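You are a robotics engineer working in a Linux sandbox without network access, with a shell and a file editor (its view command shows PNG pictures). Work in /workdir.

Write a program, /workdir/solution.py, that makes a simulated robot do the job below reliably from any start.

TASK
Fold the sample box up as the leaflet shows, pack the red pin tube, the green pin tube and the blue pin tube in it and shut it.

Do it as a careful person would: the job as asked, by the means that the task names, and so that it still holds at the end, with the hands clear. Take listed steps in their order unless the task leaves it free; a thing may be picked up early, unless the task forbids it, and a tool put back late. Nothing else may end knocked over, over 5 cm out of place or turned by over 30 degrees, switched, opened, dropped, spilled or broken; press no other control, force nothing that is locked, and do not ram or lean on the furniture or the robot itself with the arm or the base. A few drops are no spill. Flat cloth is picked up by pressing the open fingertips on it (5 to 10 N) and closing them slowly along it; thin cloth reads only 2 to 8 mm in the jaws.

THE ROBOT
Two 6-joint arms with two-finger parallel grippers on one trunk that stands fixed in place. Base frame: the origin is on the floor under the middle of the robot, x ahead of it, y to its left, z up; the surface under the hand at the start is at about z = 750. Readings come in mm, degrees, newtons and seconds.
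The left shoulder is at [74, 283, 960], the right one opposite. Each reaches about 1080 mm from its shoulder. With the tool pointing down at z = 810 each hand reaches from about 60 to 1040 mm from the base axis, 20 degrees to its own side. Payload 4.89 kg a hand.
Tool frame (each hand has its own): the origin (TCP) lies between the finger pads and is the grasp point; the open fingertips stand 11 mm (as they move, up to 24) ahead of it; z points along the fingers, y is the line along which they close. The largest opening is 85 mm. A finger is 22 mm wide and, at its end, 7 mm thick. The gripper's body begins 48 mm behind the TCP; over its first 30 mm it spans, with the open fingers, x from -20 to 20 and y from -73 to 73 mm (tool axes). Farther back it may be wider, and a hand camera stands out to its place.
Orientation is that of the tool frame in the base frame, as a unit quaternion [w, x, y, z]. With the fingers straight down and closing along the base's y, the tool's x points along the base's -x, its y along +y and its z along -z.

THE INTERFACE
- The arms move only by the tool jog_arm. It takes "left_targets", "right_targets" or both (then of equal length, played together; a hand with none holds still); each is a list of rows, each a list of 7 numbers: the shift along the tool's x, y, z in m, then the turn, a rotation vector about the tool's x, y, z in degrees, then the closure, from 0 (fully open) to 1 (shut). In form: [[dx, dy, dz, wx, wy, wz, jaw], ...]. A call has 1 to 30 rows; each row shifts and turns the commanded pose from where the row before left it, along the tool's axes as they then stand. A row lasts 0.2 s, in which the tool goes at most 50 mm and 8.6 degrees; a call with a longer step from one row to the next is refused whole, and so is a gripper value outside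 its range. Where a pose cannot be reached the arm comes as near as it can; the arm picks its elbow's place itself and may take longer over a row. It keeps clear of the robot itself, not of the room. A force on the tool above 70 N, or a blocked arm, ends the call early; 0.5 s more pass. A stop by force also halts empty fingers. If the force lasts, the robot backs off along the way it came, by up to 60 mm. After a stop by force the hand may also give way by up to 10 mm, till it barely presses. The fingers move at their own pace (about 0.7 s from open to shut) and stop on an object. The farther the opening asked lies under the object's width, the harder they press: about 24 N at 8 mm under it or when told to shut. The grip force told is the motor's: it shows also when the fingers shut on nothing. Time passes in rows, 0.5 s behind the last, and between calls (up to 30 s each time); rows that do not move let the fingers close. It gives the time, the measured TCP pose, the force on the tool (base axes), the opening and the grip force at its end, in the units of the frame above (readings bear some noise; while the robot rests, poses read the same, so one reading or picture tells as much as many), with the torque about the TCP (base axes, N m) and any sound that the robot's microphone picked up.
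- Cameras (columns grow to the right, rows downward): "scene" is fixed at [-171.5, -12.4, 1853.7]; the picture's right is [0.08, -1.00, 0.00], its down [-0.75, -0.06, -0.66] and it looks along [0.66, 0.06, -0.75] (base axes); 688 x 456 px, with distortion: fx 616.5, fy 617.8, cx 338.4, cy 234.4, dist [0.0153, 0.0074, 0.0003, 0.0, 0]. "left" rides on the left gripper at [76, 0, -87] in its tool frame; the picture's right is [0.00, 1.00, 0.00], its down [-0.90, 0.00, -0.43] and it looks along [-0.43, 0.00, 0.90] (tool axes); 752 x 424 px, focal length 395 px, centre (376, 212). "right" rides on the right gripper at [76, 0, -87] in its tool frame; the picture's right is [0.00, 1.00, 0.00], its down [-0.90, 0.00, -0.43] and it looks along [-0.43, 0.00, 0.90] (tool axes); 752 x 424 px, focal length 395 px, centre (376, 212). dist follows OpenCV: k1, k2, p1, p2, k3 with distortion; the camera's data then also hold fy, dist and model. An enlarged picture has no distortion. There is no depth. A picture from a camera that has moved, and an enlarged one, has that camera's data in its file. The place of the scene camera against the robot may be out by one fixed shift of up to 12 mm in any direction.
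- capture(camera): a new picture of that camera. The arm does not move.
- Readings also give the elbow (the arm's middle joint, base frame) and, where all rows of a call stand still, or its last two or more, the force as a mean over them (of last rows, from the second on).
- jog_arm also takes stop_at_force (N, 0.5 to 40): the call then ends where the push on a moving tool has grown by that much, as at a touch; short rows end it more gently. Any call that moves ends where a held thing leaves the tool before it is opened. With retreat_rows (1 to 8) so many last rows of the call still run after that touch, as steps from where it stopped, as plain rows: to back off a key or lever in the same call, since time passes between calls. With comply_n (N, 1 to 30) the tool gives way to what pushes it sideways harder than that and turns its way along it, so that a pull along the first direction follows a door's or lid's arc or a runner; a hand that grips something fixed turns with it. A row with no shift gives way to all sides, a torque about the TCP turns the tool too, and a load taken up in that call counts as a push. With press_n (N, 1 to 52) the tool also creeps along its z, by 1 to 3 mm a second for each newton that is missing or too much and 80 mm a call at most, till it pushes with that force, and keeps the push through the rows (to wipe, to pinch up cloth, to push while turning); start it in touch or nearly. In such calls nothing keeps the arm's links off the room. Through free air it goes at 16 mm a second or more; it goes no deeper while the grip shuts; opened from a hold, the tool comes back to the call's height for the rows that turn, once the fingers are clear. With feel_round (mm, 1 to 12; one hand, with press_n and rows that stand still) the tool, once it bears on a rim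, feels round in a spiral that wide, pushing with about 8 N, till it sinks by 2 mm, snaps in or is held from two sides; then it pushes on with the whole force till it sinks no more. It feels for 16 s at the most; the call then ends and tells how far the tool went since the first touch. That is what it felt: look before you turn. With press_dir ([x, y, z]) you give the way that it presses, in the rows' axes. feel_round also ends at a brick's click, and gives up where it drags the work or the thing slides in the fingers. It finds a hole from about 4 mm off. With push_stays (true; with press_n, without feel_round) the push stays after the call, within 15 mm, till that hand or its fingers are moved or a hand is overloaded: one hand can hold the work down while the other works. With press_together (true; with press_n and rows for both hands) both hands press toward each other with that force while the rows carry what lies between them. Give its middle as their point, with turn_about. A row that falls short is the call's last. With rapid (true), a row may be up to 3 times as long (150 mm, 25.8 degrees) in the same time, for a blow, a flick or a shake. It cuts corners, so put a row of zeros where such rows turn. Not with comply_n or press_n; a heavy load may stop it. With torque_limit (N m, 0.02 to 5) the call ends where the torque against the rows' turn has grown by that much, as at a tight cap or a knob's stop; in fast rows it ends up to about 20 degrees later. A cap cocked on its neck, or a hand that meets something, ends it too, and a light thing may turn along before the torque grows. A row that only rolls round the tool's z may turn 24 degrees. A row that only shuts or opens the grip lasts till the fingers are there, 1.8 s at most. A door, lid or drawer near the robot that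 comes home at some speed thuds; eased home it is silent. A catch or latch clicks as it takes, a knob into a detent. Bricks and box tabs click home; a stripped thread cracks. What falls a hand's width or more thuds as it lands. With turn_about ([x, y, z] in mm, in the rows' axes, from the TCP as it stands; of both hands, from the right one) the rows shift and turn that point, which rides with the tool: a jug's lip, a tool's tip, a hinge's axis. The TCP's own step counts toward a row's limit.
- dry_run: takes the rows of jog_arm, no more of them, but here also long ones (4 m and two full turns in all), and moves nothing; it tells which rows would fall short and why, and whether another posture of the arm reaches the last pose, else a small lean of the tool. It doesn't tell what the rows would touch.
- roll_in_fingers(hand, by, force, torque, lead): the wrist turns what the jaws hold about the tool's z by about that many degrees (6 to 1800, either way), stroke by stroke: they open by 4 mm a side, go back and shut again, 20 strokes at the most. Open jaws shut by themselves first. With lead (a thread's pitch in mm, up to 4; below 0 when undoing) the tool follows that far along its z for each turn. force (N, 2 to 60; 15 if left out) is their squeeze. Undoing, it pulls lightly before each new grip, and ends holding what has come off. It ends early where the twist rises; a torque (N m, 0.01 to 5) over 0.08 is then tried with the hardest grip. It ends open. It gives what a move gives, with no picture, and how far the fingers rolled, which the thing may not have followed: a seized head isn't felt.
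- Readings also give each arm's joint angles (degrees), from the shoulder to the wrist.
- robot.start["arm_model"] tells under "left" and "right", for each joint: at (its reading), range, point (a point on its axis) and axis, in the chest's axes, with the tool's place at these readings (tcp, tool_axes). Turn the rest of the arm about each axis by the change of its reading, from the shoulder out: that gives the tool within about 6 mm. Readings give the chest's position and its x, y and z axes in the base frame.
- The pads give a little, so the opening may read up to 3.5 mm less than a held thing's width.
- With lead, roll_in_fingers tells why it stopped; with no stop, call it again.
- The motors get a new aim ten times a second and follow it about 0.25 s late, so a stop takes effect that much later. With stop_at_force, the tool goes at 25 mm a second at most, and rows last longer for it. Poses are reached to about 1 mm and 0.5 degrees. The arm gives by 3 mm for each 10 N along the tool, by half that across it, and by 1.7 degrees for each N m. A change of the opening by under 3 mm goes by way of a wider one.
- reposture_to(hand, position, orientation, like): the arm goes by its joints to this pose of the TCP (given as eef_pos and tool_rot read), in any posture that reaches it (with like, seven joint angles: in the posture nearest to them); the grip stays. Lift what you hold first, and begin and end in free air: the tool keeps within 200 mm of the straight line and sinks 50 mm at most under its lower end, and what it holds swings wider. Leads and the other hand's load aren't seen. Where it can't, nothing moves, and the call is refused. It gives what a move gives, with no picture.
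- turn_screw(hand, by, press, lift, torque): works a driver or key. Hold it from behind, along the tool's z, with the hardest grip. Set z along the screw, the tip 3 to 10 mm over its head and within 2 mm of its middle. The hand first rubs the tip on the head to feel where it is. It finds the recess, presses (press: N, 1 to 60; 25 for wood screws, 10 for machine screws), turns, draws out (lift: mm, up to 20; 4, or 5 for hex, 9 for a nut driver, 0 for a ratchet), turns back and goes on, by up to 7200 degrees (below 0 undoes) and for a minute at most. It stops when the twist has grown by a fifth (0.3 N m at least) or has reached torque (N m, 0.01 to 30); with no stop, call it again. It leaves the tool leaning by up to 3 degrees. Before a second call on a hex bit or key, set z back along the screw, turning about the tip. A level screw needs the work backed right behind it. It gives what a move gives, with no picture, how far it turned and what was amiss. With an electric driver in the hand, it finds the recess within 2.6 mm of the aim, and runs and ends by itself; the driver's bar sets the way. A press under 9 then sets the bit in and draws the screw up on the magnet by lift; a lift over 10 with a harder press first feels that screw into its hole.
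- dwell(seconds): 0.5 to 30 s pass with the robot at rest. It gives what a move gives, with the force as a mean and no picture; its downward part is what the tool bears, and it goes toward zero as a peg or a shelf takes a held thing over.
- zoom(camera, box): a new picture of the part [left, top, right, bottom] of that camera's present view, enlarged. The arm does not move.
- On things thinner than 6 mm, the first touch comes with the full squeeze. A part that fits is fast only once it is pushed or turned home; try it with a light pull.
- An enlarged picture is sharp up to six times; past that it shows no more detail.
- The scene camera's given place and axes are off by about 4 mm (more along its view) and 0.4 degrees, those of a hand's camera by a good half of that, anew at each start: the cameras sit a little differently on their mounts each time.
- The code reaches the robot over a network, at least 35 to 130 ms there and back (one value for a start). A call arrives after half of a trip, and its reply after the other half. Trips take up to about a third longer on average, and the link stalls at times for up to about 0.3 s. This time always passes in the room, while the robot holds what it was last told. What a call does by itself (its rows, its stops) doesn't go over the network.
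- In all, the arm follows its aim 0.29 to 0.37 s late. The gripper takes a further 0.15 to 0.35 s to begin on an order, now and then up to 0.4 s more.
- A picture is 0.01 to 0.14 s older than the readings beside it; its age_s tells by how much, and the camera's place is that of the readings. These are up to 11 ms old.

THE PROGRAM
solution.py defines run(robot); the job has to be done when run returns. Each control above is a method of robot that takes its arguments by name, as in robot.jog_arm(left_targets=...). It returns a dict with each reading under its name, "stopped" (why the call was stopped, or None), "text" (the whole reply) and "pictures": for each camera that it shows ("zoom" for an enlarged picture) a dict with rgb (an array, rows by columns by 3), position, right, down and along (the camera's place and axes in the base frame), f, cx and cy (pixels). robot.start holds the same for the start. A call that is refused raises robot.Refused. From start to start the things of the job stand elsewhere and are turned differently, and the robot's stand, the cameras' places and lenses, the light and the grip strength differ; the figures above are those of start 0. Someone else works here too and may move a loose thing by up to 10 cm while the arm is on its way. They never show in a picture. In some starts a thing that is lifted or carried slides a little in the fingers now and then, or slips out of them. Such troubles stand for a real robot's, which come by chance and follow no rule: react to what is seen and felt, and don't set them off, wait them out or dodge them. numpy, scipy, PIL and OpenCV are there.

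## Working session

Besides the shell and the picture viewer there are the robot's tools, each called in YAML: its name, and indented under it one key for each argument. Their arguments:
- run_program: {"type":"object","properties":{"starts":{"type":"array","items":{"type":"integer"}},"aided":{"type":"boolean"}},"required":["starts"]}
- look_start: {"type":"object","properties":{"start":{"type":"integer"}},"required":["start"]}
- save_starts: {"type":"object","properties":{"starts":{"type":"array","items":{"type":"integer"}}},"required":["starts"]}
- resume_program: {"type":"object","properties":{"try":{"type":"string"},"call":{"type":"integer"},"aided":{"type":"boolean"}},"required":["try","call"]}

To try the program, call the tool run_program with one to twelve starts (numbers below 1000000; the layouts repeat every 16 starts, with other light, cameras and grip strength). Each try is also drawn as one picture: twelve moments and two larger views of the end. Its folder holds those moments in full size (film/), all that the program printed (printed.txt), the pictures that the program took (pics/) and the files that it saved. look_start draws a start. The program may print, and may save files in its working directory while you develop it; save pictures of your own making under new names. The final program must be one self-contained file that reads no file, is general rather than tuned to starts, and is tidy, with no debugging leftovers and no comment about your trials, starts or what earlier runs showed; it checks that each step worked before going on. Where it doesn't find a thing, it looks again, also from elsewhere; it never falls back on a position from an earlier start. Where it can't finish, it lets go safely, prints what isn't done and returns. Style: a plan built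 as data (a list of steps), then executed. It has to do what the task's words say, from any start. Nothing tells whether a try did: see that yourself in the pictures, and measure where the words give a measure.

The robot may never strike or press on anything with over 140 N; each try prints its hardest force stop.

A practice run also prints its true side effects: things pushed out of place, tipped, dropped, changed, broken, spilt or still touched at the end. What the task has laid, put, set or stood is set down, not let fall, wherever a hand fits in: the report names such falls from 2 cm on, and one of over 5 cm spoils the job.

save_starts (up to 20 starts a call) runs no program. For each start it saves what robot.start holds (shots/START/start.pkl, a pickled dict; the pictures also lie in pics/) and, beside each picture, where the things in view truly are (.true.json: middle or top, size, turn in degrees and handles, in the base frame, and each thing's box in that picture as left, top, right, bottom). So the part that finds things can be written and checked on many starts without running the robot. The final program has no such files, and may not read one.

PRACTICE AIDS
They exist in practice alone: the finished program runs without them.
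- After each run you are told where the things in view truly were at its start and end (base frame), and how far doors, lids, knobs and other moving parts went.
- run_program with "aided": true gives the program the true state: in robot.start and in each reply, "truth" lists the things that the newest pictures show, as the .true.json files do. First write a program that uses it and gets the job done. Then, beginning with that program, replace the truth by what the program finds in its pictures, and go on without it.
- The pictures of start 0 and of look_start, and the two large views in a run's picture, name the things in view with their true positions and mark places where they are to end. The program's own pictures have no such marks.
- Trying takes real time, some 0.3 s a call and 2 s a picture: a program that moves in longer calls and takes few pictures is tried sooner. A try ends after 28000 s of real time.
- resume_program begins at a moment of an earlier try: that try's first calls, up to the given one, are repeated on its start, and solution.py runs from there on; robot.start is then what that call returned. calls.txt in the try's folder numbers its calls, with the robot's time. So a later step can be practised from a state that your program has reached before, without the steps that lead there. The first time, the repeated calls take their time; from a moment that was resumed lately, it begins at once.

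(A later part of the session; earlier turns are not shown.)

run_program:
  starts: [48,50,51,52,53,54,57,58,60,61,62,63]

```text
start 48: the program ran to its end; ended at 1449 s after 699 calls; force stops 0; side effects: none; picture: runs/057_start48/film.png
truly, at the start (base frame, mm): sample box middle [769.0, 74.0, 751.0], turned -62.0 degrees; red pin tube middle [454.0, -95.0, 760.0], turned 59.0 degrees; sample box inside top [771.0, 75.0, 753.0], turned -62.0 degrees; green pin tube middle [482.0, 82.0, 760.0], turned -156.0 degrees; blue pin tube middle [621.0, -139.0, 760.0], turned -85.0 degrees; sample box left front ear middle [647.0, 140.0, 751.0], turned to 0.0 degrees (shut 90.0, open 0.0); sample box right front ear middle [756.0, -64.0, 751.0], turned to 0.0 degrees (shut 90.0, open 0.0); sample box left side middle [715.0, 176.0, 751.0], turned to 0.0 degrees (shut 90.0, open 0.0); leaflet middle [945.0, -104.0, 883.0], turned -140.0 degrees; sample box right side middle [824.0, -28.0, 751.0], turned to 0.0 degrees (shut 90.0, open 0.0); sample box left back ear middle [781.0, 211.0, 751.0], turned to 0.0 degrees (shut 90.0, open 0.0); sample box inner wall middle [663.0, 17.0, 751.0], turned to 0.0 degrees (shut 90.0, open 0.0); sample box wall top middle [683.0, 28.0, 751.0], turned to -0.0 degrees (shut 90.0, open 0.0); sample box front wall middle [702.0, 38.0, 751.0], turned to -0.0 degrees (shut 90.0, open 0.0); sample box left lid wing middle [851.0, 237.0, 751.0], turned to 0.0 degrees (shut 90.0, open 0.0); sample box right back ear middle [890.0, 8.0, 751.0], turned to 0.0 degrees (shut 90.0, open 0.0)
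truly, at the end (base frame, mm): sample box middle [589.0, 54.0, 751.0], turned -50.0 degrees; sample box inside top [590.0, 55.0, 753.0], turned -50.0 degrees; sample box left side middle [527.0, 128.0, 771.0], turned to 89.4 degrees (shut 90.0, open 0.0); sample box left lid wing middle [534.0, 127.0, 773.0], turned to 94.1 degrees (shut 90.0, open 0.0)
truly, parts that move: sample box left front ear turns from 90 (shut) to 0 (open) degrees: 0 at the start, -20.4 to 151.9 on the way, 89.5 at the end; sample box right front ear turns from 90 (shut) to 0 (open) degrees: 0 at the start, -14 to 153.5 on the way, 89.5 at the end; sample box left side turns from 90 (shut) to 0 (open) degrees: 0 at the start, 0 to 143 on the way, 89.4 at the end; sample box right side turns from 90 (shut) to 0 (open) degrees: 0 at the start, 0 to 140.9 on the way, 89.4 at the end; sample box left back ear turns from 90 (shut) to 0 (open) degrees: 0 at the start, -20.3 to 164.3 on the way, 89.2 at the end; sample box inner wall turns from 90 (shut) to 0 (open) degrees: 0 at the start, 0 to 124.9 on the way, 100.8 at the end; sample box wall top turns from 90 (shut) to 0 (open) degrees: -0 at the start, -0 to 80 on the way, 77.9 at the end; sample box front wall turns from 90 (shut) to 0 (open) degrees: -0 at the start, -0 to 90.8 on the way, 89.3 at the end

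start 50: the program ran to its end; ended at 1530 s after 809 calls; force stops 0; side effects: none; picture: runs/057_start50/film.png
truly, at the start (base frame, mm): sample box middle [774.0, 191.0, 751.0], turned -92.0 degrees; red pin tube middle [644.0, -185.0, 760.0], turned -102.0 degrees; sample box inside top [776.0, 191.0, 753.0], turned -92.0 degrees; green pin tube middle [721.0, -77.0, 760.0], turned -87.0 degrees; blue pin tube middle [833.0, -149.0, 760.0], turned 14.0 degrees; sample box wall top middle [676.0, 194.0, 751.0], turned to -0.0 degrees (shut 90.0, open 0.0); sample box front wall middle [698.0, 194.0, 751.0], turned to -0.0 degrees (shut 90.0, open 0.0); sample box inner wall middle [654.0, 195.0, 751.0], turned to 0.0 degrees (shut 90.0, open 0.0); sample box left front ear middle [701.0, 309.0, 751.0], turned to 0.0 degrees (shut 90.0, open 0.0); sample box left side middle [778.0, 307.0, 751.0], turned to 0.0 degrees (shut 90.0, open 0.0); sample box right front ear middle [693.0, 78.0, 751.0], turned to 0.0 degrees (shut 90.0, open 0.0); sample box back wall middle [850.0, 189.0, 751.0], turned to -0.0 degrees (shut 90.0, open 0.0); sample box right side middle [770.0, 76.0, 751.0], turned to 0.0 degrees (shut 90.0, open 0.0); sample box left back ear middle [853.0, 304.0, 751.0], turned to 0.0 degrees (shut 90.0, open 0.0); sample box right back ear middle [845.0, 73.0, 751.0], turned to 0.0 degrees (shut 90.0, open 0.0); sample box lid middle [920.0, 186.0, 751.0], turned to -0.0 degrees (shut 90.0, open 0.0)
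truly, at the end (base frame, mm): sample box middle [700.0, -36.0, 751.0], turned -1.0 degrees; sample box inside top [700.0, -35.0, 753.0], turned -1.0 degrees
truly, parts that move: sample box wall top turns from 90 (shut) to 0 (open) degrees: -0 at the start, -0 to 86.7 on the way, 83.9 at the end; sample box front wall turns from 90 (shut) to 0 (open) degrees: -0 at the start, -0 to 90.8 on the way, 89.2 at the end; sample box inner wall turns from 90 (shut) to 0 (open) degrees: 0 at the start, 0 to 124.2 on the way, 95 at the end; sample box left front ear turns from 90 (shut) to 0 (open) degrees: 0 at the start, -15 to 153.3 on the way, 89.5 at the end; sample box left side turns from 90 (shut) to 0 (open) degrees: 0 at the start, 0 to 141.3 on the way, 89.4 at the end; sample box right front ear turns from 90 (shut) to 0 (open) degrees: 0 at the start, -4.5 to 154.9 on the way, 89.4 at the end; sample box back wall turns from 90 (shut) to 0 (open) degrees: -0 at the start, -0.3 to 90.7 on the way, 87.1 at the end; sample box right side turns from 90 (shut) to 0 (open) degrees: 0 at the start, 0 to 136.4 on the way, 89.4 at the end

start 51: the program ran to its end; ended at 1560 s after 776 calls; force stops 0; side effects: none; picture: runs/057_start51/film.png
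truly, at the start (base frame, mm): sample box middle [769.0, 234.0, 751.0], turned 62.0 degrees; red pin tube middle [628.0, -8.0, 760.0], turned 48.0 degrees; sample box inside top [767.0, 235.0, 753.0], turned 62.0 degrees; green pin tube middle [490.0, -59.0, 760.0], turned -59.0 degrees; blue pin tube middle [438.0, 95.0, 760.0], turned -150.0 degrees; sample box lid flap middle [582.0, 335.0, 751.0], turned to -0.0 degrees (shut 90.0, open 0.0); sample box lid middle [640.0, 304.0, 751.0], turned to -0.0 degrees (shut 90.0, open 0.0); sample box right lid wing middle [689.0, 398.0, 751.0], turned to 0.0 degrees (shut 90.0, open 0.0); leaflet middle [827.0, -80.0, 883.0], turned -139.0 degrees; sample box left lid wing middle [588.0, 212.0, 751.0], turned to 0.0 degrees (shut 90.0, open 0.0); sample box back wall middle [702.0, 270.0, 751.0], turned to -0.0 degrees (shut 90.0, open 0.0); sample box right back ear middle [758.0, 371.0, 751.0], turned to 0.0 degrees (shut 90.0, open 0.0); sample box left back ear middle [648.0, 168.0, 751.0], turned to 0.0 degrees (shut 90.0, open 0.0); sample box left side middle [714.0, 132.0, 751.0], turned to 0.0 degrees (shut 90.0, open 0.0); sample box right side middle [824.0, 335.0, 751.0], turned to 0.0 degrees (shut 90.0, open 0.0); sample box left front ear middle [781.0, 96.0, 751.0], turned to 0.0 degrees (shut 90.0, open 0.0)
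truly, at the end (base frame, mm): sample box inside top [543.0, 112.0, 753.0], turned -50.0 degrees; sample box left lid wing middle [486.0, 184.0, 775.0], turned to 93.6 degrees (shut 90.0, open 0.0); sample box left side middle [479.0, 184.0, 771.0], turned to 91.9 degrees (shut 90.0, open 0.0); sample box lid middle [547.0, 116.0, 788.0], turned to 94.5 degrees (shut 90.0, open 0.0); sample box back wall middle [585.0, 148.0, 771.0], turned to 86.8 degrees (shut 90.0, open 0.0); sample box wall top middle [500.0, 76.0, 790.0], turned to 83.2 degrees (shut 90.0, open 0.0); sample box lid flap middle [507.0, 82.0, 772.0], turned to 84.8 degrees (shut 90.0, open 0.0)
truly, parts that move: sample box lid flap turns from 90 (shut) to 0 (open) degrees: -0 at the start, -0 to 105.2 on the way, 84.8 at the end; sample box lid turns from 90 (shut) to 0 (open) degrees: -0 at the start, -0.2 to 94.5 on the way, 94.5 at the end; sample box right lid wing turns from 90 (shut) to 0 (open) degrees: 0 at the start, 0 to 170 on the way, 93.6 at the end; sample box left lid wing turns from 90 (shut) to 0 (open) degrees: 0 at the start, 0 to 169.9 on the way, 93.6 at the end; sample box back wall turns from 90 (shut) to 0 (open) degrees: -0 at the start, -0.1 to 90.8 on the way, 86.8 at the end; sample box right back ear turns from 90 (shut) to 0 (open) degrees: 0 at the start, -19.3 to 169 on the way, 89.2 at the end; sample box left back ear turns from 90 (shut) to 0 (open) degrees: 0 at the start, -19.2 to 165.1 on the way, 89.4 at the end; sample box left side turns from 90 (shut) to 0 (open) degrees: 0 at the start, 0 to 142.6 on the way, 91.9 at the end

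start 52: the program ran to its end; ended at 1518 s after 758 calls; force stops 0; side effects: none; picture: runs/057_start52/film.png
truly, at the start (base frame, mm): sample box middle [830.0, 74.0, 751.0], turned 42.0 degrees; red pin tube middle [544.0, -13.0, 760.0], turned -76.0 degrees; sample box inside top [829.0, 75.0, 753.0], turned 42.0 degrees; green pin tube middle [695.0, -208.0, 760.0], turned 88.0 degrees; blue pin tube middle [659.0, -96.0, 760.0], turned -127.0 degrees; sample box lid flap middle [688.0, 232.0, 751.0], turned to 0.0 degrees (shut 90.0, open 0.0); sample box lid middle [732.0, 182.0, 751.0], turned to -0.0 degrees (shut 90.0, open 0.0); sample box left lid wing middle [652.0, 113.0, 751.0], turned to 0.0 degrees (shut 90.0, open 0.0); sample box right lid wing middle [809.0, 255.0, 751.0], turned to 0.0 degrees (shut 90.0, open 0.0); sample box back wall middle [779.0, 130.0, 751.0], turned to -0.0 degrees (shut 90.0, open 0.0); sample box left back ear middle [694.0, 52.0, 751.0], turned to 0.0 degrees (shut 90.0, open 0.0); sample box left front ear middle [795.0, -61.0, 751.0], turned to 0.0 degrees (shut 90.0, open 0.0); sample box right back ear middle [866.0, 206.0, 751.0], turned to 0.0 degrees (shut 90.0, open 0.0); sample box left side middle [744.0, -4.0, 751.0], turned to 0.0 degrees (shut 90.0, open 0.0)
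truly, at the end (base frame, mm): sample box middle [605.0, -56.0, 751.0], turned -46.0 degrees; sample box inside top [606.0, -55.0, 753.0], turned -46.0 degrees; sample box wall top middle [566.0, -94.0, 790.0], turned to 84.1 degrees (shut 90.0, open 0.0)
truly, parts that move: sample box lid flap turns from 90 (shut) to 0 (open) degrees: 0 at the start, 0 to 98.5 on the way, 84.5 at the end; sample box lid turns from 90 (shut) to 0 (open) degrees: -0 at the start, -0.3 to 94.7 on the way, 94.7 at the end; sample box left lid wing turns from 90 (shut) to 0 (open) degrees: 0 at the start, 0 to 170.2 on the way, 94.7 at the end; sample box right lid wing turns from 90 (shut) to 0 (open) degrees: 0 at the start, 0 to 170.5 on the way, 95.1 at the end; sample box back wall turns from 90 (shut) to 0 (open) degrees: -0 at the start, -0.1 to 90.8 on the way, 86.8 at the end; sample box left back ear turns from 90 (shut) to 0 (open) degrees: 0 at the start, -12.8 to 165.7 on the way, 89.8 at the end; sample box left front ear turns from 90 (shut) to 0 (open) degrees: 0 at the start, -12.8 to 154.4 on the way, 89.5 at the end; sample box right back ear turns from 90 (shut) to 0 (open) degrees: 0 at the start, -20.6 to 167.4 on the way, 89.6 at the end

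start 53: the program ran to its end; ended at 1492 s after 736 calls; force stops 0; side effects: none; picture: runs/057_start53/film.png
truly, at the start (base frame, mm): sample box middle [696.0, 151.0, 751.0], turned -46.0 degrees; red pin tube middle [465.0, 55.0, 760.0], turned -128.0 degrees; sample box inside top [698.0, 152.0, 753.0], turned -46.0 degrees; green pin tube middle [546.0, -125.0, 760.0], turned 149.0 degrees; blue pin tube middle [572.0, -50.0, 760.0], turned -54.0 degrees; sample box left lid wing middle [731.0, 330.0, 751.0], turned to 0.0 degrees (shut 90.0, open 0.0); sample box left back ear middle [671.0, 286.0, 751.0], turned to 0.0 degrees (shut 90.0, open 0.0); sample box lid middle [802.0, 252.0, 751.0], turned to -0.0 degrees (shut 90.0, open 0.0); sample box lid flap middle [850.0, 297.0, 751.0], turned to 0.0 degrees (shut 90.0, open 0.0); sample box left side middle [616.0, 234.0, 751.0], turned to 0.0 degrees (shut 90.0, open 0.0); sample box back wall middle [751.0, 203.0, 751.0], turned to -0.0 degrees (shut 90.0, open 0.0); sample box right front ear middle [721.0, 14.0, 751.0], turned to 0.0 degrees (shut 90.0, open 0.0); sample box left front ear middle [561.0, 181.0, 751.0], turned to 0.0 degrees (shut 90.0, open 0.0); leaflet middle [906.0, -77.0, 883.0], turned -134.0 degrees; sample box right lid wing middle [877.0, 177.0, 751.0], turned to 0.0 degrees (shut 90.0, open 0.0); sample box inner wall middle [610.0, 68.0, 751.0], turned to 0.0 degrees (shut 90.0, open 0.0)
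truly, at the end (base frame, mm): sample box middle [561.0, 44.0, 751.0], turned -46.0 degrees; red pin tube middle [541.0, 29.0, 763.0], turned -54.0 degrees; green pin tube middle [557.0, 46.0, 763.0], turned 128.0 degrees; blue pin tube middle [578.0, 64.0, 763.0], turned -51.0 degrees; sample box left lid wing middle [500.0, 112.0, 791.0], turned to 94.6 degrees (shut 90.0, open 0.0); sample box left side middle [493.0, 113.0, 771.0], turned to 91.8 degrees (shut 90.0, open 0.0)
truly, parts that move: sample box left lid wing turns from 90 (shut) to 0 (open) degrees: 0 at the start, 0 to 170.1 on the way, 94.6 at the end; sample box left back ear turns from 90 (shut) to 0 (open) degrees: 0 at the start, -20.1 to 167.7 on the way, 89.3 at the end; sample box lid turns from 90 (shut) to 0 (open) degrees: -0 at the start, -0.3 to 79.4 on the way, 79.4 at the end; sample box lid flap turns from 90 (shut) to 0 (open) degrees: 0 at the start, 0 to 95.5 on the way, 85.8 at the end; sample box left side turns from 90 (shut) to 0 (open) degrees: 0 at the start, 0 to 142.9 on the way, 91.8 at the end; sample box back wall turns from 90 (shut) to 0 (open) degrees: -0 at the start, -0.1 to 90.7 on the way, 84.6 at the end; sample box right front ear turns from 90 (shut) to 0 (open) degrees: 0 at the start, -8.5 to 152.3 on the way, 89.4 at the end; sample box left front ear turns from 90 (shut) to 0 (open) degrees: 0 at the start, -20.1 to 153.4 on the way, 89.5 at the end

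start 54: the program ran to its end; ended at 1588 s after 771 calls; force stops 0; side effects: none; picture: runs/057_start54/film.png
truly, at the start (base frame, mm): sample box middle [774.0, 155.0, 751.0], turned -142.0 degrees; red pin tube middle [482.0, -51.0, 760.0], turned 75.0 degrees; sample box inside top [775.0, 154.0, 753.0], turned -142.0 degrees; green pin tube middle [610.0, -60.0, 760.0], turned -143.0 degrees; blue pin tube middle [736.0, -171.0, 760.0], turned -150.0 degrees; sample box right front ear middle [636.0, 146.0, 751.0], turned to 0.0 degrees (shut 90.0, open 0.0); sample box inner wall middle [701.0, 250.0, 751.0], turned to 0.0 degrees (shut 90.0, open 0.0); sample box wall top middle [714.0, 233.0, 751.0], turned to -0.0 degrees (shut 90.0, open 0.0); sample box front wall middle [728.0, 215.0, 751.0], turned to -0.0 degrees (shut 90.0, open 0.0); sample box right side middle [682.0, 85.0, 751.0], turned to 0.0 degrees (shut 90.0, open 0.0); sample box right back ear middle [728.0, 25.0, 751.0], turned to 0.0 degrees (shut 90.0, open 0.0); sample box left front ear middle [819.0, 286.0, 751.0], turned to 0.0 degrees (shut 90.0, open 0.0); sample box back wall middle [820.0, 95.0, 751.0], turned to -0.0 degrees (shut 90.0, open 0.0); sample box left side middle [866.0, 226.0, 751.0], turned to 0.0 degrees (shut 90.0, open 0.0); sample box right lid wing middle [781.0, -27.0, 751.0], turned to 0.0 degrees (shut 90.0, open 0.0); sample box left back ear middle [911.0, 166.0, 751.0], turned to 0.0 degrees (shut 90.0, open 0.0)
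truly, at the end (base frame, mm): sample box middle [607.0, -34.0, 751.0], turned -45.0 degrees; sample box inside top [608.0, -33.0, 753.0], turned -45.0 degrees
truly, parts that move: sample box right front ear turns from 90 (shut) to 0 (open) degrees: 0 at the start, -13.4 to 152.1 on the way, 89.5 at the end; sample box inner wall turns from 90 (shut) to 0 (open) degrees: 0 at the start, 0 to 123.2 on the way, 95.1 at the end; sample box wall top turns from 90 (shut) to 0 (open) degrees: -0 at the start, -0 to 87.1 on the way, 83.8 at the end; sample box front wall turns from 90 (shut) to 0 (open) degrees: -0 at the start, -0 to 90.8 on the way, 89.2 at the end; sample box right side turns from 90 (shut) to 0 (open) degrees: 0 at the start, 0 to 140.6 on the way, 89.3 at the end; sample box right back ear turns from 90 (shut) to 0 (open) degrees: 0 at the start, -13.4 to 165.8 on the way, 89.5 at the end; sample box left front ear turns from 90 (shut) to 0 (open) degrees: 0 at the start, -14.4 to 152.9 on the way, 89.5 at the end; sample box back wall turns from 90 (shut) to 0 (open) degrees: -0 at the start, -0.2 to 90.8 on the way, 86.8 at the end

start 57: the program ran to its end; ended at 1534 s after 771 calls; force stops 0; side effects: none; picture: runs/057_start57/film.png
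truly, at the start (base frame, mm): sample box middle [759.0, 125.0, 751.0], turned -41.0 degrees; red pin tube middle [641.0, -198.0, 760.0], turned 42.0 degrees; sample box inside top [760.0, 126.0, 753.0], turned -41.0 degrees; green pin tube middle [420.0, 26.0, 760.0], turned -129.0 degrees; blue pin tube middle [544.0, -150.0, 760.0], turned -153.0 degrees; sample box left back ear middle [720.0, 257.0, 751.0], turned to 0.0 degrees (shut 90.0, open 0.0); sample box left side middle [671.0, 200.0, 751.0], turned to 0.0 degrees (shut 90.0, open 0.0); sample box left lid wing middle [776.0, 306.0, 751.0], turned to 0.0 degrees (shut 90.0, open 0.0); sample box left front ear middle [622.0, 141.0, 751.0], turned to 0.0 degrees (shut 90.0, open 0.0); sample box back wall middle [809.0, 182.0, 751.0], turned to -0.0 degrees (shut 90.0, open 0.0); sample box lid middle [854.0, 236.0, 751.0], turned to -0.0 degrees (shut 90.0, open 0.0); sample box front wall middle [710.0, 67.0, 751.0], turned to -0.0 degrees (shut 90.0, open 0.0); sample box wall top middle [696.0, 50.0, 751.0], turned to -0.0 degrees (shut 90.0, open 0.0); sample box lid flap middle [897.0, 286.0, 751.0], turned to 0.0 degrees (shut 90.0, open 0.0); sample box inner wall middle [681.0, 33.0, 751.0], turned to 0.0 degrees (shut 90.0, open 0.0); sample box right back ear middle [896.0, 107.0, 751.0], turned to 0.0 degrees (shut 90.0, open 0.0)
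truly, at the end (base frame, mm): sample box middle [586.0, 8.0, 751.0], turned -49.0 degrees; sample box inside top [587.0, 9.0, 753.0], turned -49.0 degrees
truly, parts that move: sample box left back ear turns from 90 (shut) to 0 (open) degrees: 0 at the start, -24.1 to 163.7 on the way, 90 at the end; sample box left side turns from 90 (shut) to 0 (open) degrees: 0 at the start, 0 to 144.4 on the way, 91.9 at the end; sample box left lid wing turns from 90 (shut) to 0 (open) degrees: 0 at the start, 0 to 170.7 on the way, 95.3 at the end; sample box left front ear turns from 90 (shut) to 0 (open) degrees: 0 at the start, -24.1 to 151.5 on the way, 89.5 at the end; sample box back wall turns from 90 (shut) to 0 (open) degrees: -0 at the start, -0.1 to 90.8 on the way, 88.4 at the end; sample box lid turns from 90 (shut) to 0 (open) degrees: -0 at the start, -0.2 to 92.8 on the way, 92.8 at the end; sample box front wall turns from 90 (shut) to 0 (open) degrees: -0 at the start, -0.1 to 90.7 on the way, 89.2 at the end; sample box wall top turns from 90 (shut) to 0 (open) degrees: -0 at the start, -0 to 89 on the way, 84 at the end

start 58: the program ran to its end; ended at 1507 s after 736 calls; force stops 0; side effects: none; picture: runs/057_start58/film.png
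truly, at the start (base frame, mm): sample box middle [832.0, 193.0, 751.0], turned 125.0 degrees; red pin tube middle [439.0, -55.0, 760.0], turned -96.0 degrees; sample box inside top [831.0, 192.0, 753.0], turned 125.0 degrees; green pin tube middle [563.0, -91.0, 760.0], turned 65.0 degrees; blue pin tube middle [686.0, -136.0, 760.0], turned 73.0 degrees; sample box right back ear middle [704.0, 243.0, 751.0], turned to 0.0 degrees (shut 90.0, open 0.0); sample box right lid wing middle [650.0, 193.0, 751.0], turned to 0.0 degrees (shut 90.0, open 0.0); sample box right side middle [765.0, 287.0, 751.0], turned to 0.0 degrees (shut 90.0, open 0.0); sample box back wall middle [771.0, 149.0, 751.0], turned to -0.0 degrees (shut 90.0, open 0.0); sample box lid middle [713.0, 108.0, 751.0], turned to -0.0 degrees (shut 90.0, open 0.0); sample box right front ear middle [828.0, 331.0, 751.0], turned to 0.0 degrees (shut 90.0, open 0.0); sample box lid flap middle [659.0, 70.0, 751.0], turned to 0.0 degrees (shut 90.0, open 0.0); sample box front wall middle [894.0, 237.0, 751.0], turned to -0.0 degrees (shut 90.0, open 0.0); leaflet middle [877.0, -191.0, 883.0], turned -134.0 degrees; sample box wall top middle [912.0, 250.0, 751.0], turned to -0.0 degrees (shut 90.0, open 0.0); sample box left lid wing middle [772.0, 21.0, 751.0], turned to 0.0 degrees (shut 90.0, open 0.0)
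truly, at the end (base frame, mm): sample box middle [598.0, 52.0, 751.0], turned -43.0 degrees; sample box inside top [599.0, 54.0, 753.0], turned -43.0 degrees; sample box left lid wing middle [535.0, 118.0, 773.0], turned to 93.4 degrees (shut 90.0, open 0.0); sample box left side middle [527.0, 118.0, 771.0], turned to 89.6 degrees (shut 90.0, open 0.0)
truly, parts that move: sample box right back ear turns from 90 (shut) to 0 (open) degrees: 0 at the start, -21 to 167.6 on the way, 89.7 at the end; sample box right lid wing turns from 90 (shut) to 0 (open) degrees: 0 at the start, 0 to 169.7 on the way, 92.7 at the end; sample box right side turns from 90 (shut) to 0 (open) degrees: 0 at the start, 0 to 143.3 on the way, 89.6 at the end; sample box back wall turns from 90 (shut) to 0 (open) degrees: -0 at the start, -0.1 to 90.8 on the way, 86.9 at the end; sample box lid turns from 90 (shut) to 0 (open) degrees: -0 at the start, -0.2 to 95.8 on the way, 95.8 at the end; sample box right front ear turns from 90 (shut) to 0 (open) degrees: 0 at the start, -21 to 156.1 on the way, 89.5 at the end; sample box lid flap turns from 90 (shut) to 0 (open) degrees: 0 at the start, 0 to 97.8 on the way, 83 at the end; sample box front wall turns from 90 (shut) to 0 (open) degrees: -0 at the start, -0 to 90.9 on the way, 89.3 at the end

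start 60: the program ran to its end; ended at 1554 s after 781 calls; force stops 0; side effects: none; picture: runs/057_start60/film.png
truly, at the start (base frame, mm): sample box middle [848.0, 16.0, 751.0], turned 55.0 degrees; red pin tube middle [555.0, -78.0, 760.0], turned -167.0 degrees; sample box inside top [847.0, 17.0, 753.0], turned 55.0 degrees; green pin tube middle [656.0, -109.0, 760.0], turned -126.0 degrees; blue pin tube middle [741.0, -221.0, 760.0], turned -38.0 degrees; sample box lid flap middle [674.0, 138.0, 751.0], turned to 0.0 degrees (shut 90.0, open 0.0); sample box lid middle [729.0, 100.0, 751.0], turned to -0.0 degrees (shut 90.0, open 0.0); sample box right lid wing middle [787.0, 188.0, 751.0], turned to 0.0 degrees (shut 90.0, open 0.0); sample box left lid wing middle [666.0, 15.0, 751.0], turned to 0.0 degrees (shut 90.0, open 0.0); sample box back wall middle [786.0, 59.0, 751.0], turned to -0.0 degrees (shut 90.0, open 0.0); sample box right back ear middle [853.0, 153.0, 751.0], turned to 0.0 degrees (shut 90.0, open 0.0); sample box left back ear middle [721.0, -36.0, 751.0], turned to 0.0 degrees (shut 90.0, open 0.0); sample box right side middle [915.0, 110.0, 751.0], turned to 0.0 degrees (shut 90.0, open 0.0); sample box left side middle [782.0, -79.0, 751.0], turned to 0.0 degrees (shut 90.0, open 0.0)
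truly, at the end (base frame, mm): sample box inside top [634.0, -107.0, 753.0], turned -44.0 degrees; sample box wall top middle [595.0, -146.0, 790.0], turned to 81.1 degrees (shut 90.0, open 0.0); sample box front wall middle [593.0, -149.0, 771.0], turned to 89.3 degrees (shut 90.0, open 0.0); sample box inner wall middle [598.0, -144.0, 772.0], turned to 98.1 degrees (shut 90.0, open 0.0); sample box lid flap middle [601.0, -141.0, 770.0], turned to 83.0 degrees (shut 90.0, open 0.0)
truly, parts that move: sample box lid flap turns from 90 (shut) to 0 (open) degrees: 0 at the start, 0 to 97.6 on the way, 83 at the end; sample box lid turns from 90 (shut) to 0 (open) degrees: -0 at the start, -0.2 to 95.9 on the way, 95.9 at the end; sample box right lid wing turns from 90 (shut) to 0 (open) degrees: 0 at the start, 0 to 169.9 on the way, 93.6 at the end; sample box left lid wing turns from 90 (shut) to 0 (open) degrees: 0 at the start, 0 to 170.2 on the way, 94.3 at the end; sample box back wall turns from 90 (shut) to 0 (open) degrees: -0 at the start, -0.2 to 90.8 on the way, 86.9 at the end; sample box right back ear turns from 90 (shut) to 0 (open) degrees: 0 at the start, -27.9 to 166.4 on the way, 89.5 at the end; sample box left back ear turns from 90 (shut) to 0 (open) degrees: 0 at the start, -20 to 168.3 on the way, 89.4 at the end; sample box right side turns from 90 (shut) to 0 (open) degrees: 0 at the start, 0 to 146.3 on the way, 89.7 at the end

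start 61: the program ran to its end; ended at 1455 s after 739 calls; force stops 0; side effects: none; picture: runs/057_start61/film.png
truly, at the start (base frame, mm): sample box middle [786.0, 118.0, 751.0], turned -46.0 degrees; red pin tube middle [379.0, -60.0, 760.0], turned -57.0 degrees; sample box inside top [787.0, 119.0, 753.0], turned -46.0 degrees; green pin tube middle [484.0, 50.0, 760.0], turned 45.0 degrees; blue pin tube middle [565.0, -147.0, 760.0], turned 120.0 degrees; sample box left side middle [705.0, 201.0, 751.0], turned to 0.0 degrees (shut 90.0, open 0.0); sample box left front ear middle [651.0, 147.0, 751.0], turned to 0.0 degrees (shut 90.0, open 0.0); sample box left back ear middle [759.0, 253.0, 751.0], turned to 0.0 degrees (shut 90.0, open 0.0); sample box left lid wing middle [819.0, 298.0, 751.0], turned to 0.0 degrees (shut 90.0, open 0.0); leaflet middle [922.0, -73.0, 883.0], turned -135.0 degrees; sample box front wall middle [732.0, 65.0, 751.0], turned to -0.0 degrees (shut 90.0, open 0.0); sample box inner wall middle [700.0, 34.0, 751.0], turned to 0.0 degrees (shut 90.0, open 0.0); sample box right front ear middle [812.0, -18.0, 751.0], turned to 0.0 degrees (shut 90.0, open 0.0); sample box wall top middle [716.0, 50.0, 751.0], turned to -0.0 degrees (shut 90.0, open 0.0); sample box back wall middle [840.0, 171.0, 751.0], turned to -0.0 degrees (shut 90.0, open 0.0)
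truly, at the end (base frame, mm): sample box middle [583.0, 58.0, 751.0], turned -46.0 degrees; sample box inside top [585.0, 59.0, 753.0], turned -46.0 degrees; sample box left lid wing middle [524.0, 128.0, 774.0], turned to 92.1 degrees (shut 90.0, open 0.0); sample box left side middle [517.0, 127.0, 771.0], turned to 91.9 degrees (shut 90.0, open 0.0)
truly, parts that move: sample box left side turns from 90 (shut) to 0 (open) degrees: 0 at the start, 0 to 138.9 on the way, 91.9 at the end; sample box left front ear turns from 90 (shut) to 0 (open) degrees: 0 at the start, -9.9 to 150.2 on the way, 89.5 at the end; sample box left back ear turns from 90 (shut) to 0 (open) degrees: 0 at the start, -9.9 to 170.2 on the way, 89.6 at the end; sample box left lid wing turns from 90 (shut) to 0 (open) degrees: 0 at the start, 0 to 167.3 on the way, 92.1 at the end; sample box front wall turns from 90 (shut) to 0 (open) degrees: -0 at the start, -0 to 90.8 on the way, 89.2 at the end; sample box inner wall turns from 90 (shut) to 0 (open) degrees: 0 at the start, 0 to 124.4 on the way, 93.4 at the end; sample box right front ear turns from 90 (shut) to 0 (open) degrees: 0 at the start, -20.7 to 152 on the way, 89.5 at the end; sample box wall top turns from 90 (shut) to 0 (open) degrees: -0 at the start, -0 to 88.3 on the way, 85.5 at the end

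start 62: the program ran to its end; ended at 1477 s after 729 calls; force stops 0; side effects: none; picture: runs/057_start62/film.png
truly, at the start (base frame, mm): sample box middle [718.0, 144.0, 751.0], turned -77.0 degrees; red pin tube middle [709.0, -174.0, 760.0], turned -52.0 degrees; sample box inside top [720.0, 144.0, 753.0], turned -77.0 degrees; green pin tube middle [752.0, -27.0, 760.0], turned 179.0 degrees; blue pin tube middle [904.0, -99.0, 760.0], turned -122.0 degrees; sample box left front ear middle [617.0, 239.0, 751.0], turned to 0.0 degrees (shut 90.0, open 0.0); sample box left side middle [692.0, 256.0, 751.0], turned to 0.0 degrees (shut 90.0, open 0.0); sample box inner wall middle [601.0, 116.0, 751.0], turned to -0.0 degrees (shut 90.0, open 0.0); sample box wall top middle [623.0, 121.0, 751.0], turned to -0.0 degrees (shut 90.0, open 0.0); sample box front wall middle [645.0, 126.0, 751.0], turned to -0.0 degrees (shut 90.0, open 0.0); sample box left back ear middle [765.0, 273.0, 751.0], turned to 0.0 degrees (shut 90.0, open 0.0); sample box back wall middle [792.0, 161.0, 751.0], turned to -0.0 degrees (shut 90.0, open 0.0); sample box right front ear middle [670.0, 14.0, 751.0], turned to 0.0 degrees (shut 90.0, open 0.0); sample box left lid wing middle [839.0, 281.0, 751.0], turned to 0.0 degrees (shut 90.0, open 0.0); sample box right side middle [745.0, 31.0, 751.0], turned to 0.0 degrees (shut 90.0, open 0.0); sample box lid middle [861.0, 177.0, 751.0], turned to -0.0 degrees (shut 90.0, open 0.0)
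truly, at the end (base frame, mm): sample box middle [682.0, -27.0, 751.0], turned 2.0 degrees; sample box inside top [682.0, -25.0, 753.0], turned 2.0 degrees
truly, parts that move: sample box left front ear turns from 90 (shut) to 0 (open) degrees: 0 at the start, -20.3 to 154.4 on the way, 89.5 at the end; sample box left side turns from 90 (shut) to 0 (open) degrees: 0 at the start, 0 to 143 on the way, 89.5 at the end; sample box inner wall turns from 90 (shut) to 0 (open) degrees: -0 at the start, -0 to 129.3 on the way, 96.4 at the end; sample box wall top turns from 90 (shut) to 0 (open) degrees: -0 at the start, -0 to 86.1 on the way, 82.4 at the end; sample box front wall turns from 90 (shut) to 0 (open) degrees: -0 at the start, -0.1 to 90.8 on the way, 89.2 at the end; sample box left back ear turns from 90 (shut) to 0 (open) degrees: 0 at the start, -20.3 to 168.6 on the way, 89.5 at the end; sample box back wall turns from 90 (shut) to 0 (open) degrees: -0 at the start, -0.2 to 90.8 on the way, 86.9 at the end; sample box right front ear turns from 90 (shut) to 0 (open) degrees: 0 at the start, -20.6 to 151.9 on the way, 89.5 at the end

start 63: the program ran to its end; ended at 1428 s after 706 calls; force stops 0; side effects: none; picture: runs/057_start63/film.png
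truly, at the start (base frame, mm): sample box middle [775.0, 149.0, 751.0], turned 172.0 degrees; red pin tube middle [469.0, 25.0, 760.0], turned 87.0 degrees; sample box inside top [775.0, 147.0, 753.0], turned 172.0 degrees; green pin tube middle [625.0, -206.0, 760.0], turned -75.0 degrees; blue pin tube middle [514.0, -59.0, 760.0], turned -131.0 degrees; sample box right front ear middle [671.0, 241.0, 751.0], turned to 0.0 degrees (shut 90.0, open 0.0); sample box lid flap middle [746.0, -61.0, 751.0], turned to 0.0 degrees (shut 90.0, open 0.0); sample box right side middle [661.0, 165.0, 751.0], turned to 0.0 degrees (shut 90.0, open 0.0); sample box inner wall middle [792.0, 268.0, 751.0], turned to 0.0 degrees (shut 90.0, open 0.0); sample box wall top middle [789.0, 246.0, 751.0], turned to -0.0 degrees (shut 90.0, open 0.0); sample box right lid wing middle [650.0, 16.0, 751.0], turned to 0.0 degrees (shut 90.0, open 0.0); sample box right back ear middle [651.0, 90.0, 751.0], turned to 0.0 degrees (shut 90.0, open 0.0); sample box front wall middle [786.0, 224.0, 751.0], turned to -0.0 degrees (shut 90.0, open 0.0); sample box lid middle [755.0, 4.0, 751.0], turned to -0.0 degrees (shut 90.0, open 0.0); leaflet middle [984.0, -89.0, 883.0], turned -135.0 degrees; sample box left lid wing middle [859.0, -13.0, 751.0], turned to 0.0 degrees (shut 90.0, open 0.0)
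truly, at the end (base frame, mm): sample box inside top [582.0, 63.0, 753.0], turned -45.0 degrees; sample box left lid wing middle [520.0, 130.0, 774.0], turned to 94.5 degrees (shut 90.0, open 0.0); sample box left side middle [513.0, 130.0, 771.0], turned to 91.9 degrees (shut 90.0, open 0.0)
truly, parts that move: sample box right front ear turns from 90 (shut) to 0 (open) degrees: 0 at the start, -20.9 to 154.8 on the way, 89.5 at the end; sample box lid flap turns from 90 (shut) to 0 (open) degrees: 0 at the start, 0 to 100.1 on the way, 84.6 at the end; sample box right side turns from 90 (shut) to 0 (open) degrees: 0 at the start, 0 to 143.2 on the way, 89.2 at the end; sample box inner wall turns from 90 (shut) to 0 (open) degrees: 0 at the start, 0 to 128.7 on the way, 96.2 at the end; sample box wall top turns from 90 (shut) to 0 (open) degrees: -0 at the start, -0 to 87.4 on the way, 82.7 at the end; sample box right lid wing turns from 90 (shut) to 0 (open) degrees: 0 at the start, 0 to 170.1 on the way, 93.6 at the end; sample box right back ear turns from 90 (shut) to 0 (open) degrees: 0 at the start, -20.9 to 169 on the way, 89.2 at the end; sample box front wall turns from 90 (shut) to 0 (open) degrees: -0 at the start, -0 to 90.8 on the way, 89.2 at the end
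```

```bash
cd /workdir/dev; ./sm '057*' | sed -E 's/\[[0-9]+ bring tray within reac x2\]//'
```

```text
057_start48 t1441 ok 
057_start50 t1517 ok  [715 raise lid x2 the left hand met something on its way down]
057_start51 t1548 ok  [441 pack green pin tube x2]
057_start52 t1508 ok 
057_start53 t1483 FAIL at shut the lid with its wings an [649 shut lid with its wing x4]
057_start54 t1578 ok  [487 pack blue pin tube x2 the box is not where it was]
057_start57 t1525 ok [464 pack blue pin tube x3 the left hand met something on its way down]
057_start58 t1499 ok 
057_start60 t1544 ok 
057_start61 t1447 ok 
057_start62 t1468 ok 
057_start63 t1420 ok 
```

```bash
cd /workdir; ls; ls dev; wc -l src/*; ls runs 2>/dev/null | tail -30
```

```text
dev
pics
runs
shots
solution.py
src
start0
a.txt
b.txt
boxm.py
c1.py
c2.py
c3.py
c4.py
c5.py
c6.py
cam.py
data.py
e1.py
e10.py
e11.py
e12.py
e13.py
e14.py
e15.py
e2.py
e3.py
e4.py
e5.py
e6.py
e7.py
e8.py
e9.py
ed.py
f
fake.py
fk
g1.py
kin.py
l
lay.py
leaflets.pkl
lf.py
lib0.py
mk
s
sc0.png
sc1.png
sc2.png
sc3.png
show.py
sm
top.py
tr.py
v.png
v1.py
v2.py
v3.py
v4.py
w.png
x1.py
  297 src/p1.py
  120 src/p2.py
  306 src/p3.py
  192 src/p4.py
  772 src/p5.py
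   42 src/t_collect.py
   88 src/t_dev.py
 1817 total
054_start27
054_start28
054_start30
054_start31
054_start32
055_start35
055_start37
055_start38
055_start39
055_start40
055_start41
055_start42
055_start43
055_start45
055_start46
055_start47
055_start49
056_start41
057_start48
057_start50
057_start51
057_start52
057_start53
057_start54
057_start57
057_start58
057_start60
057_start61
057_start62
057_start63
```

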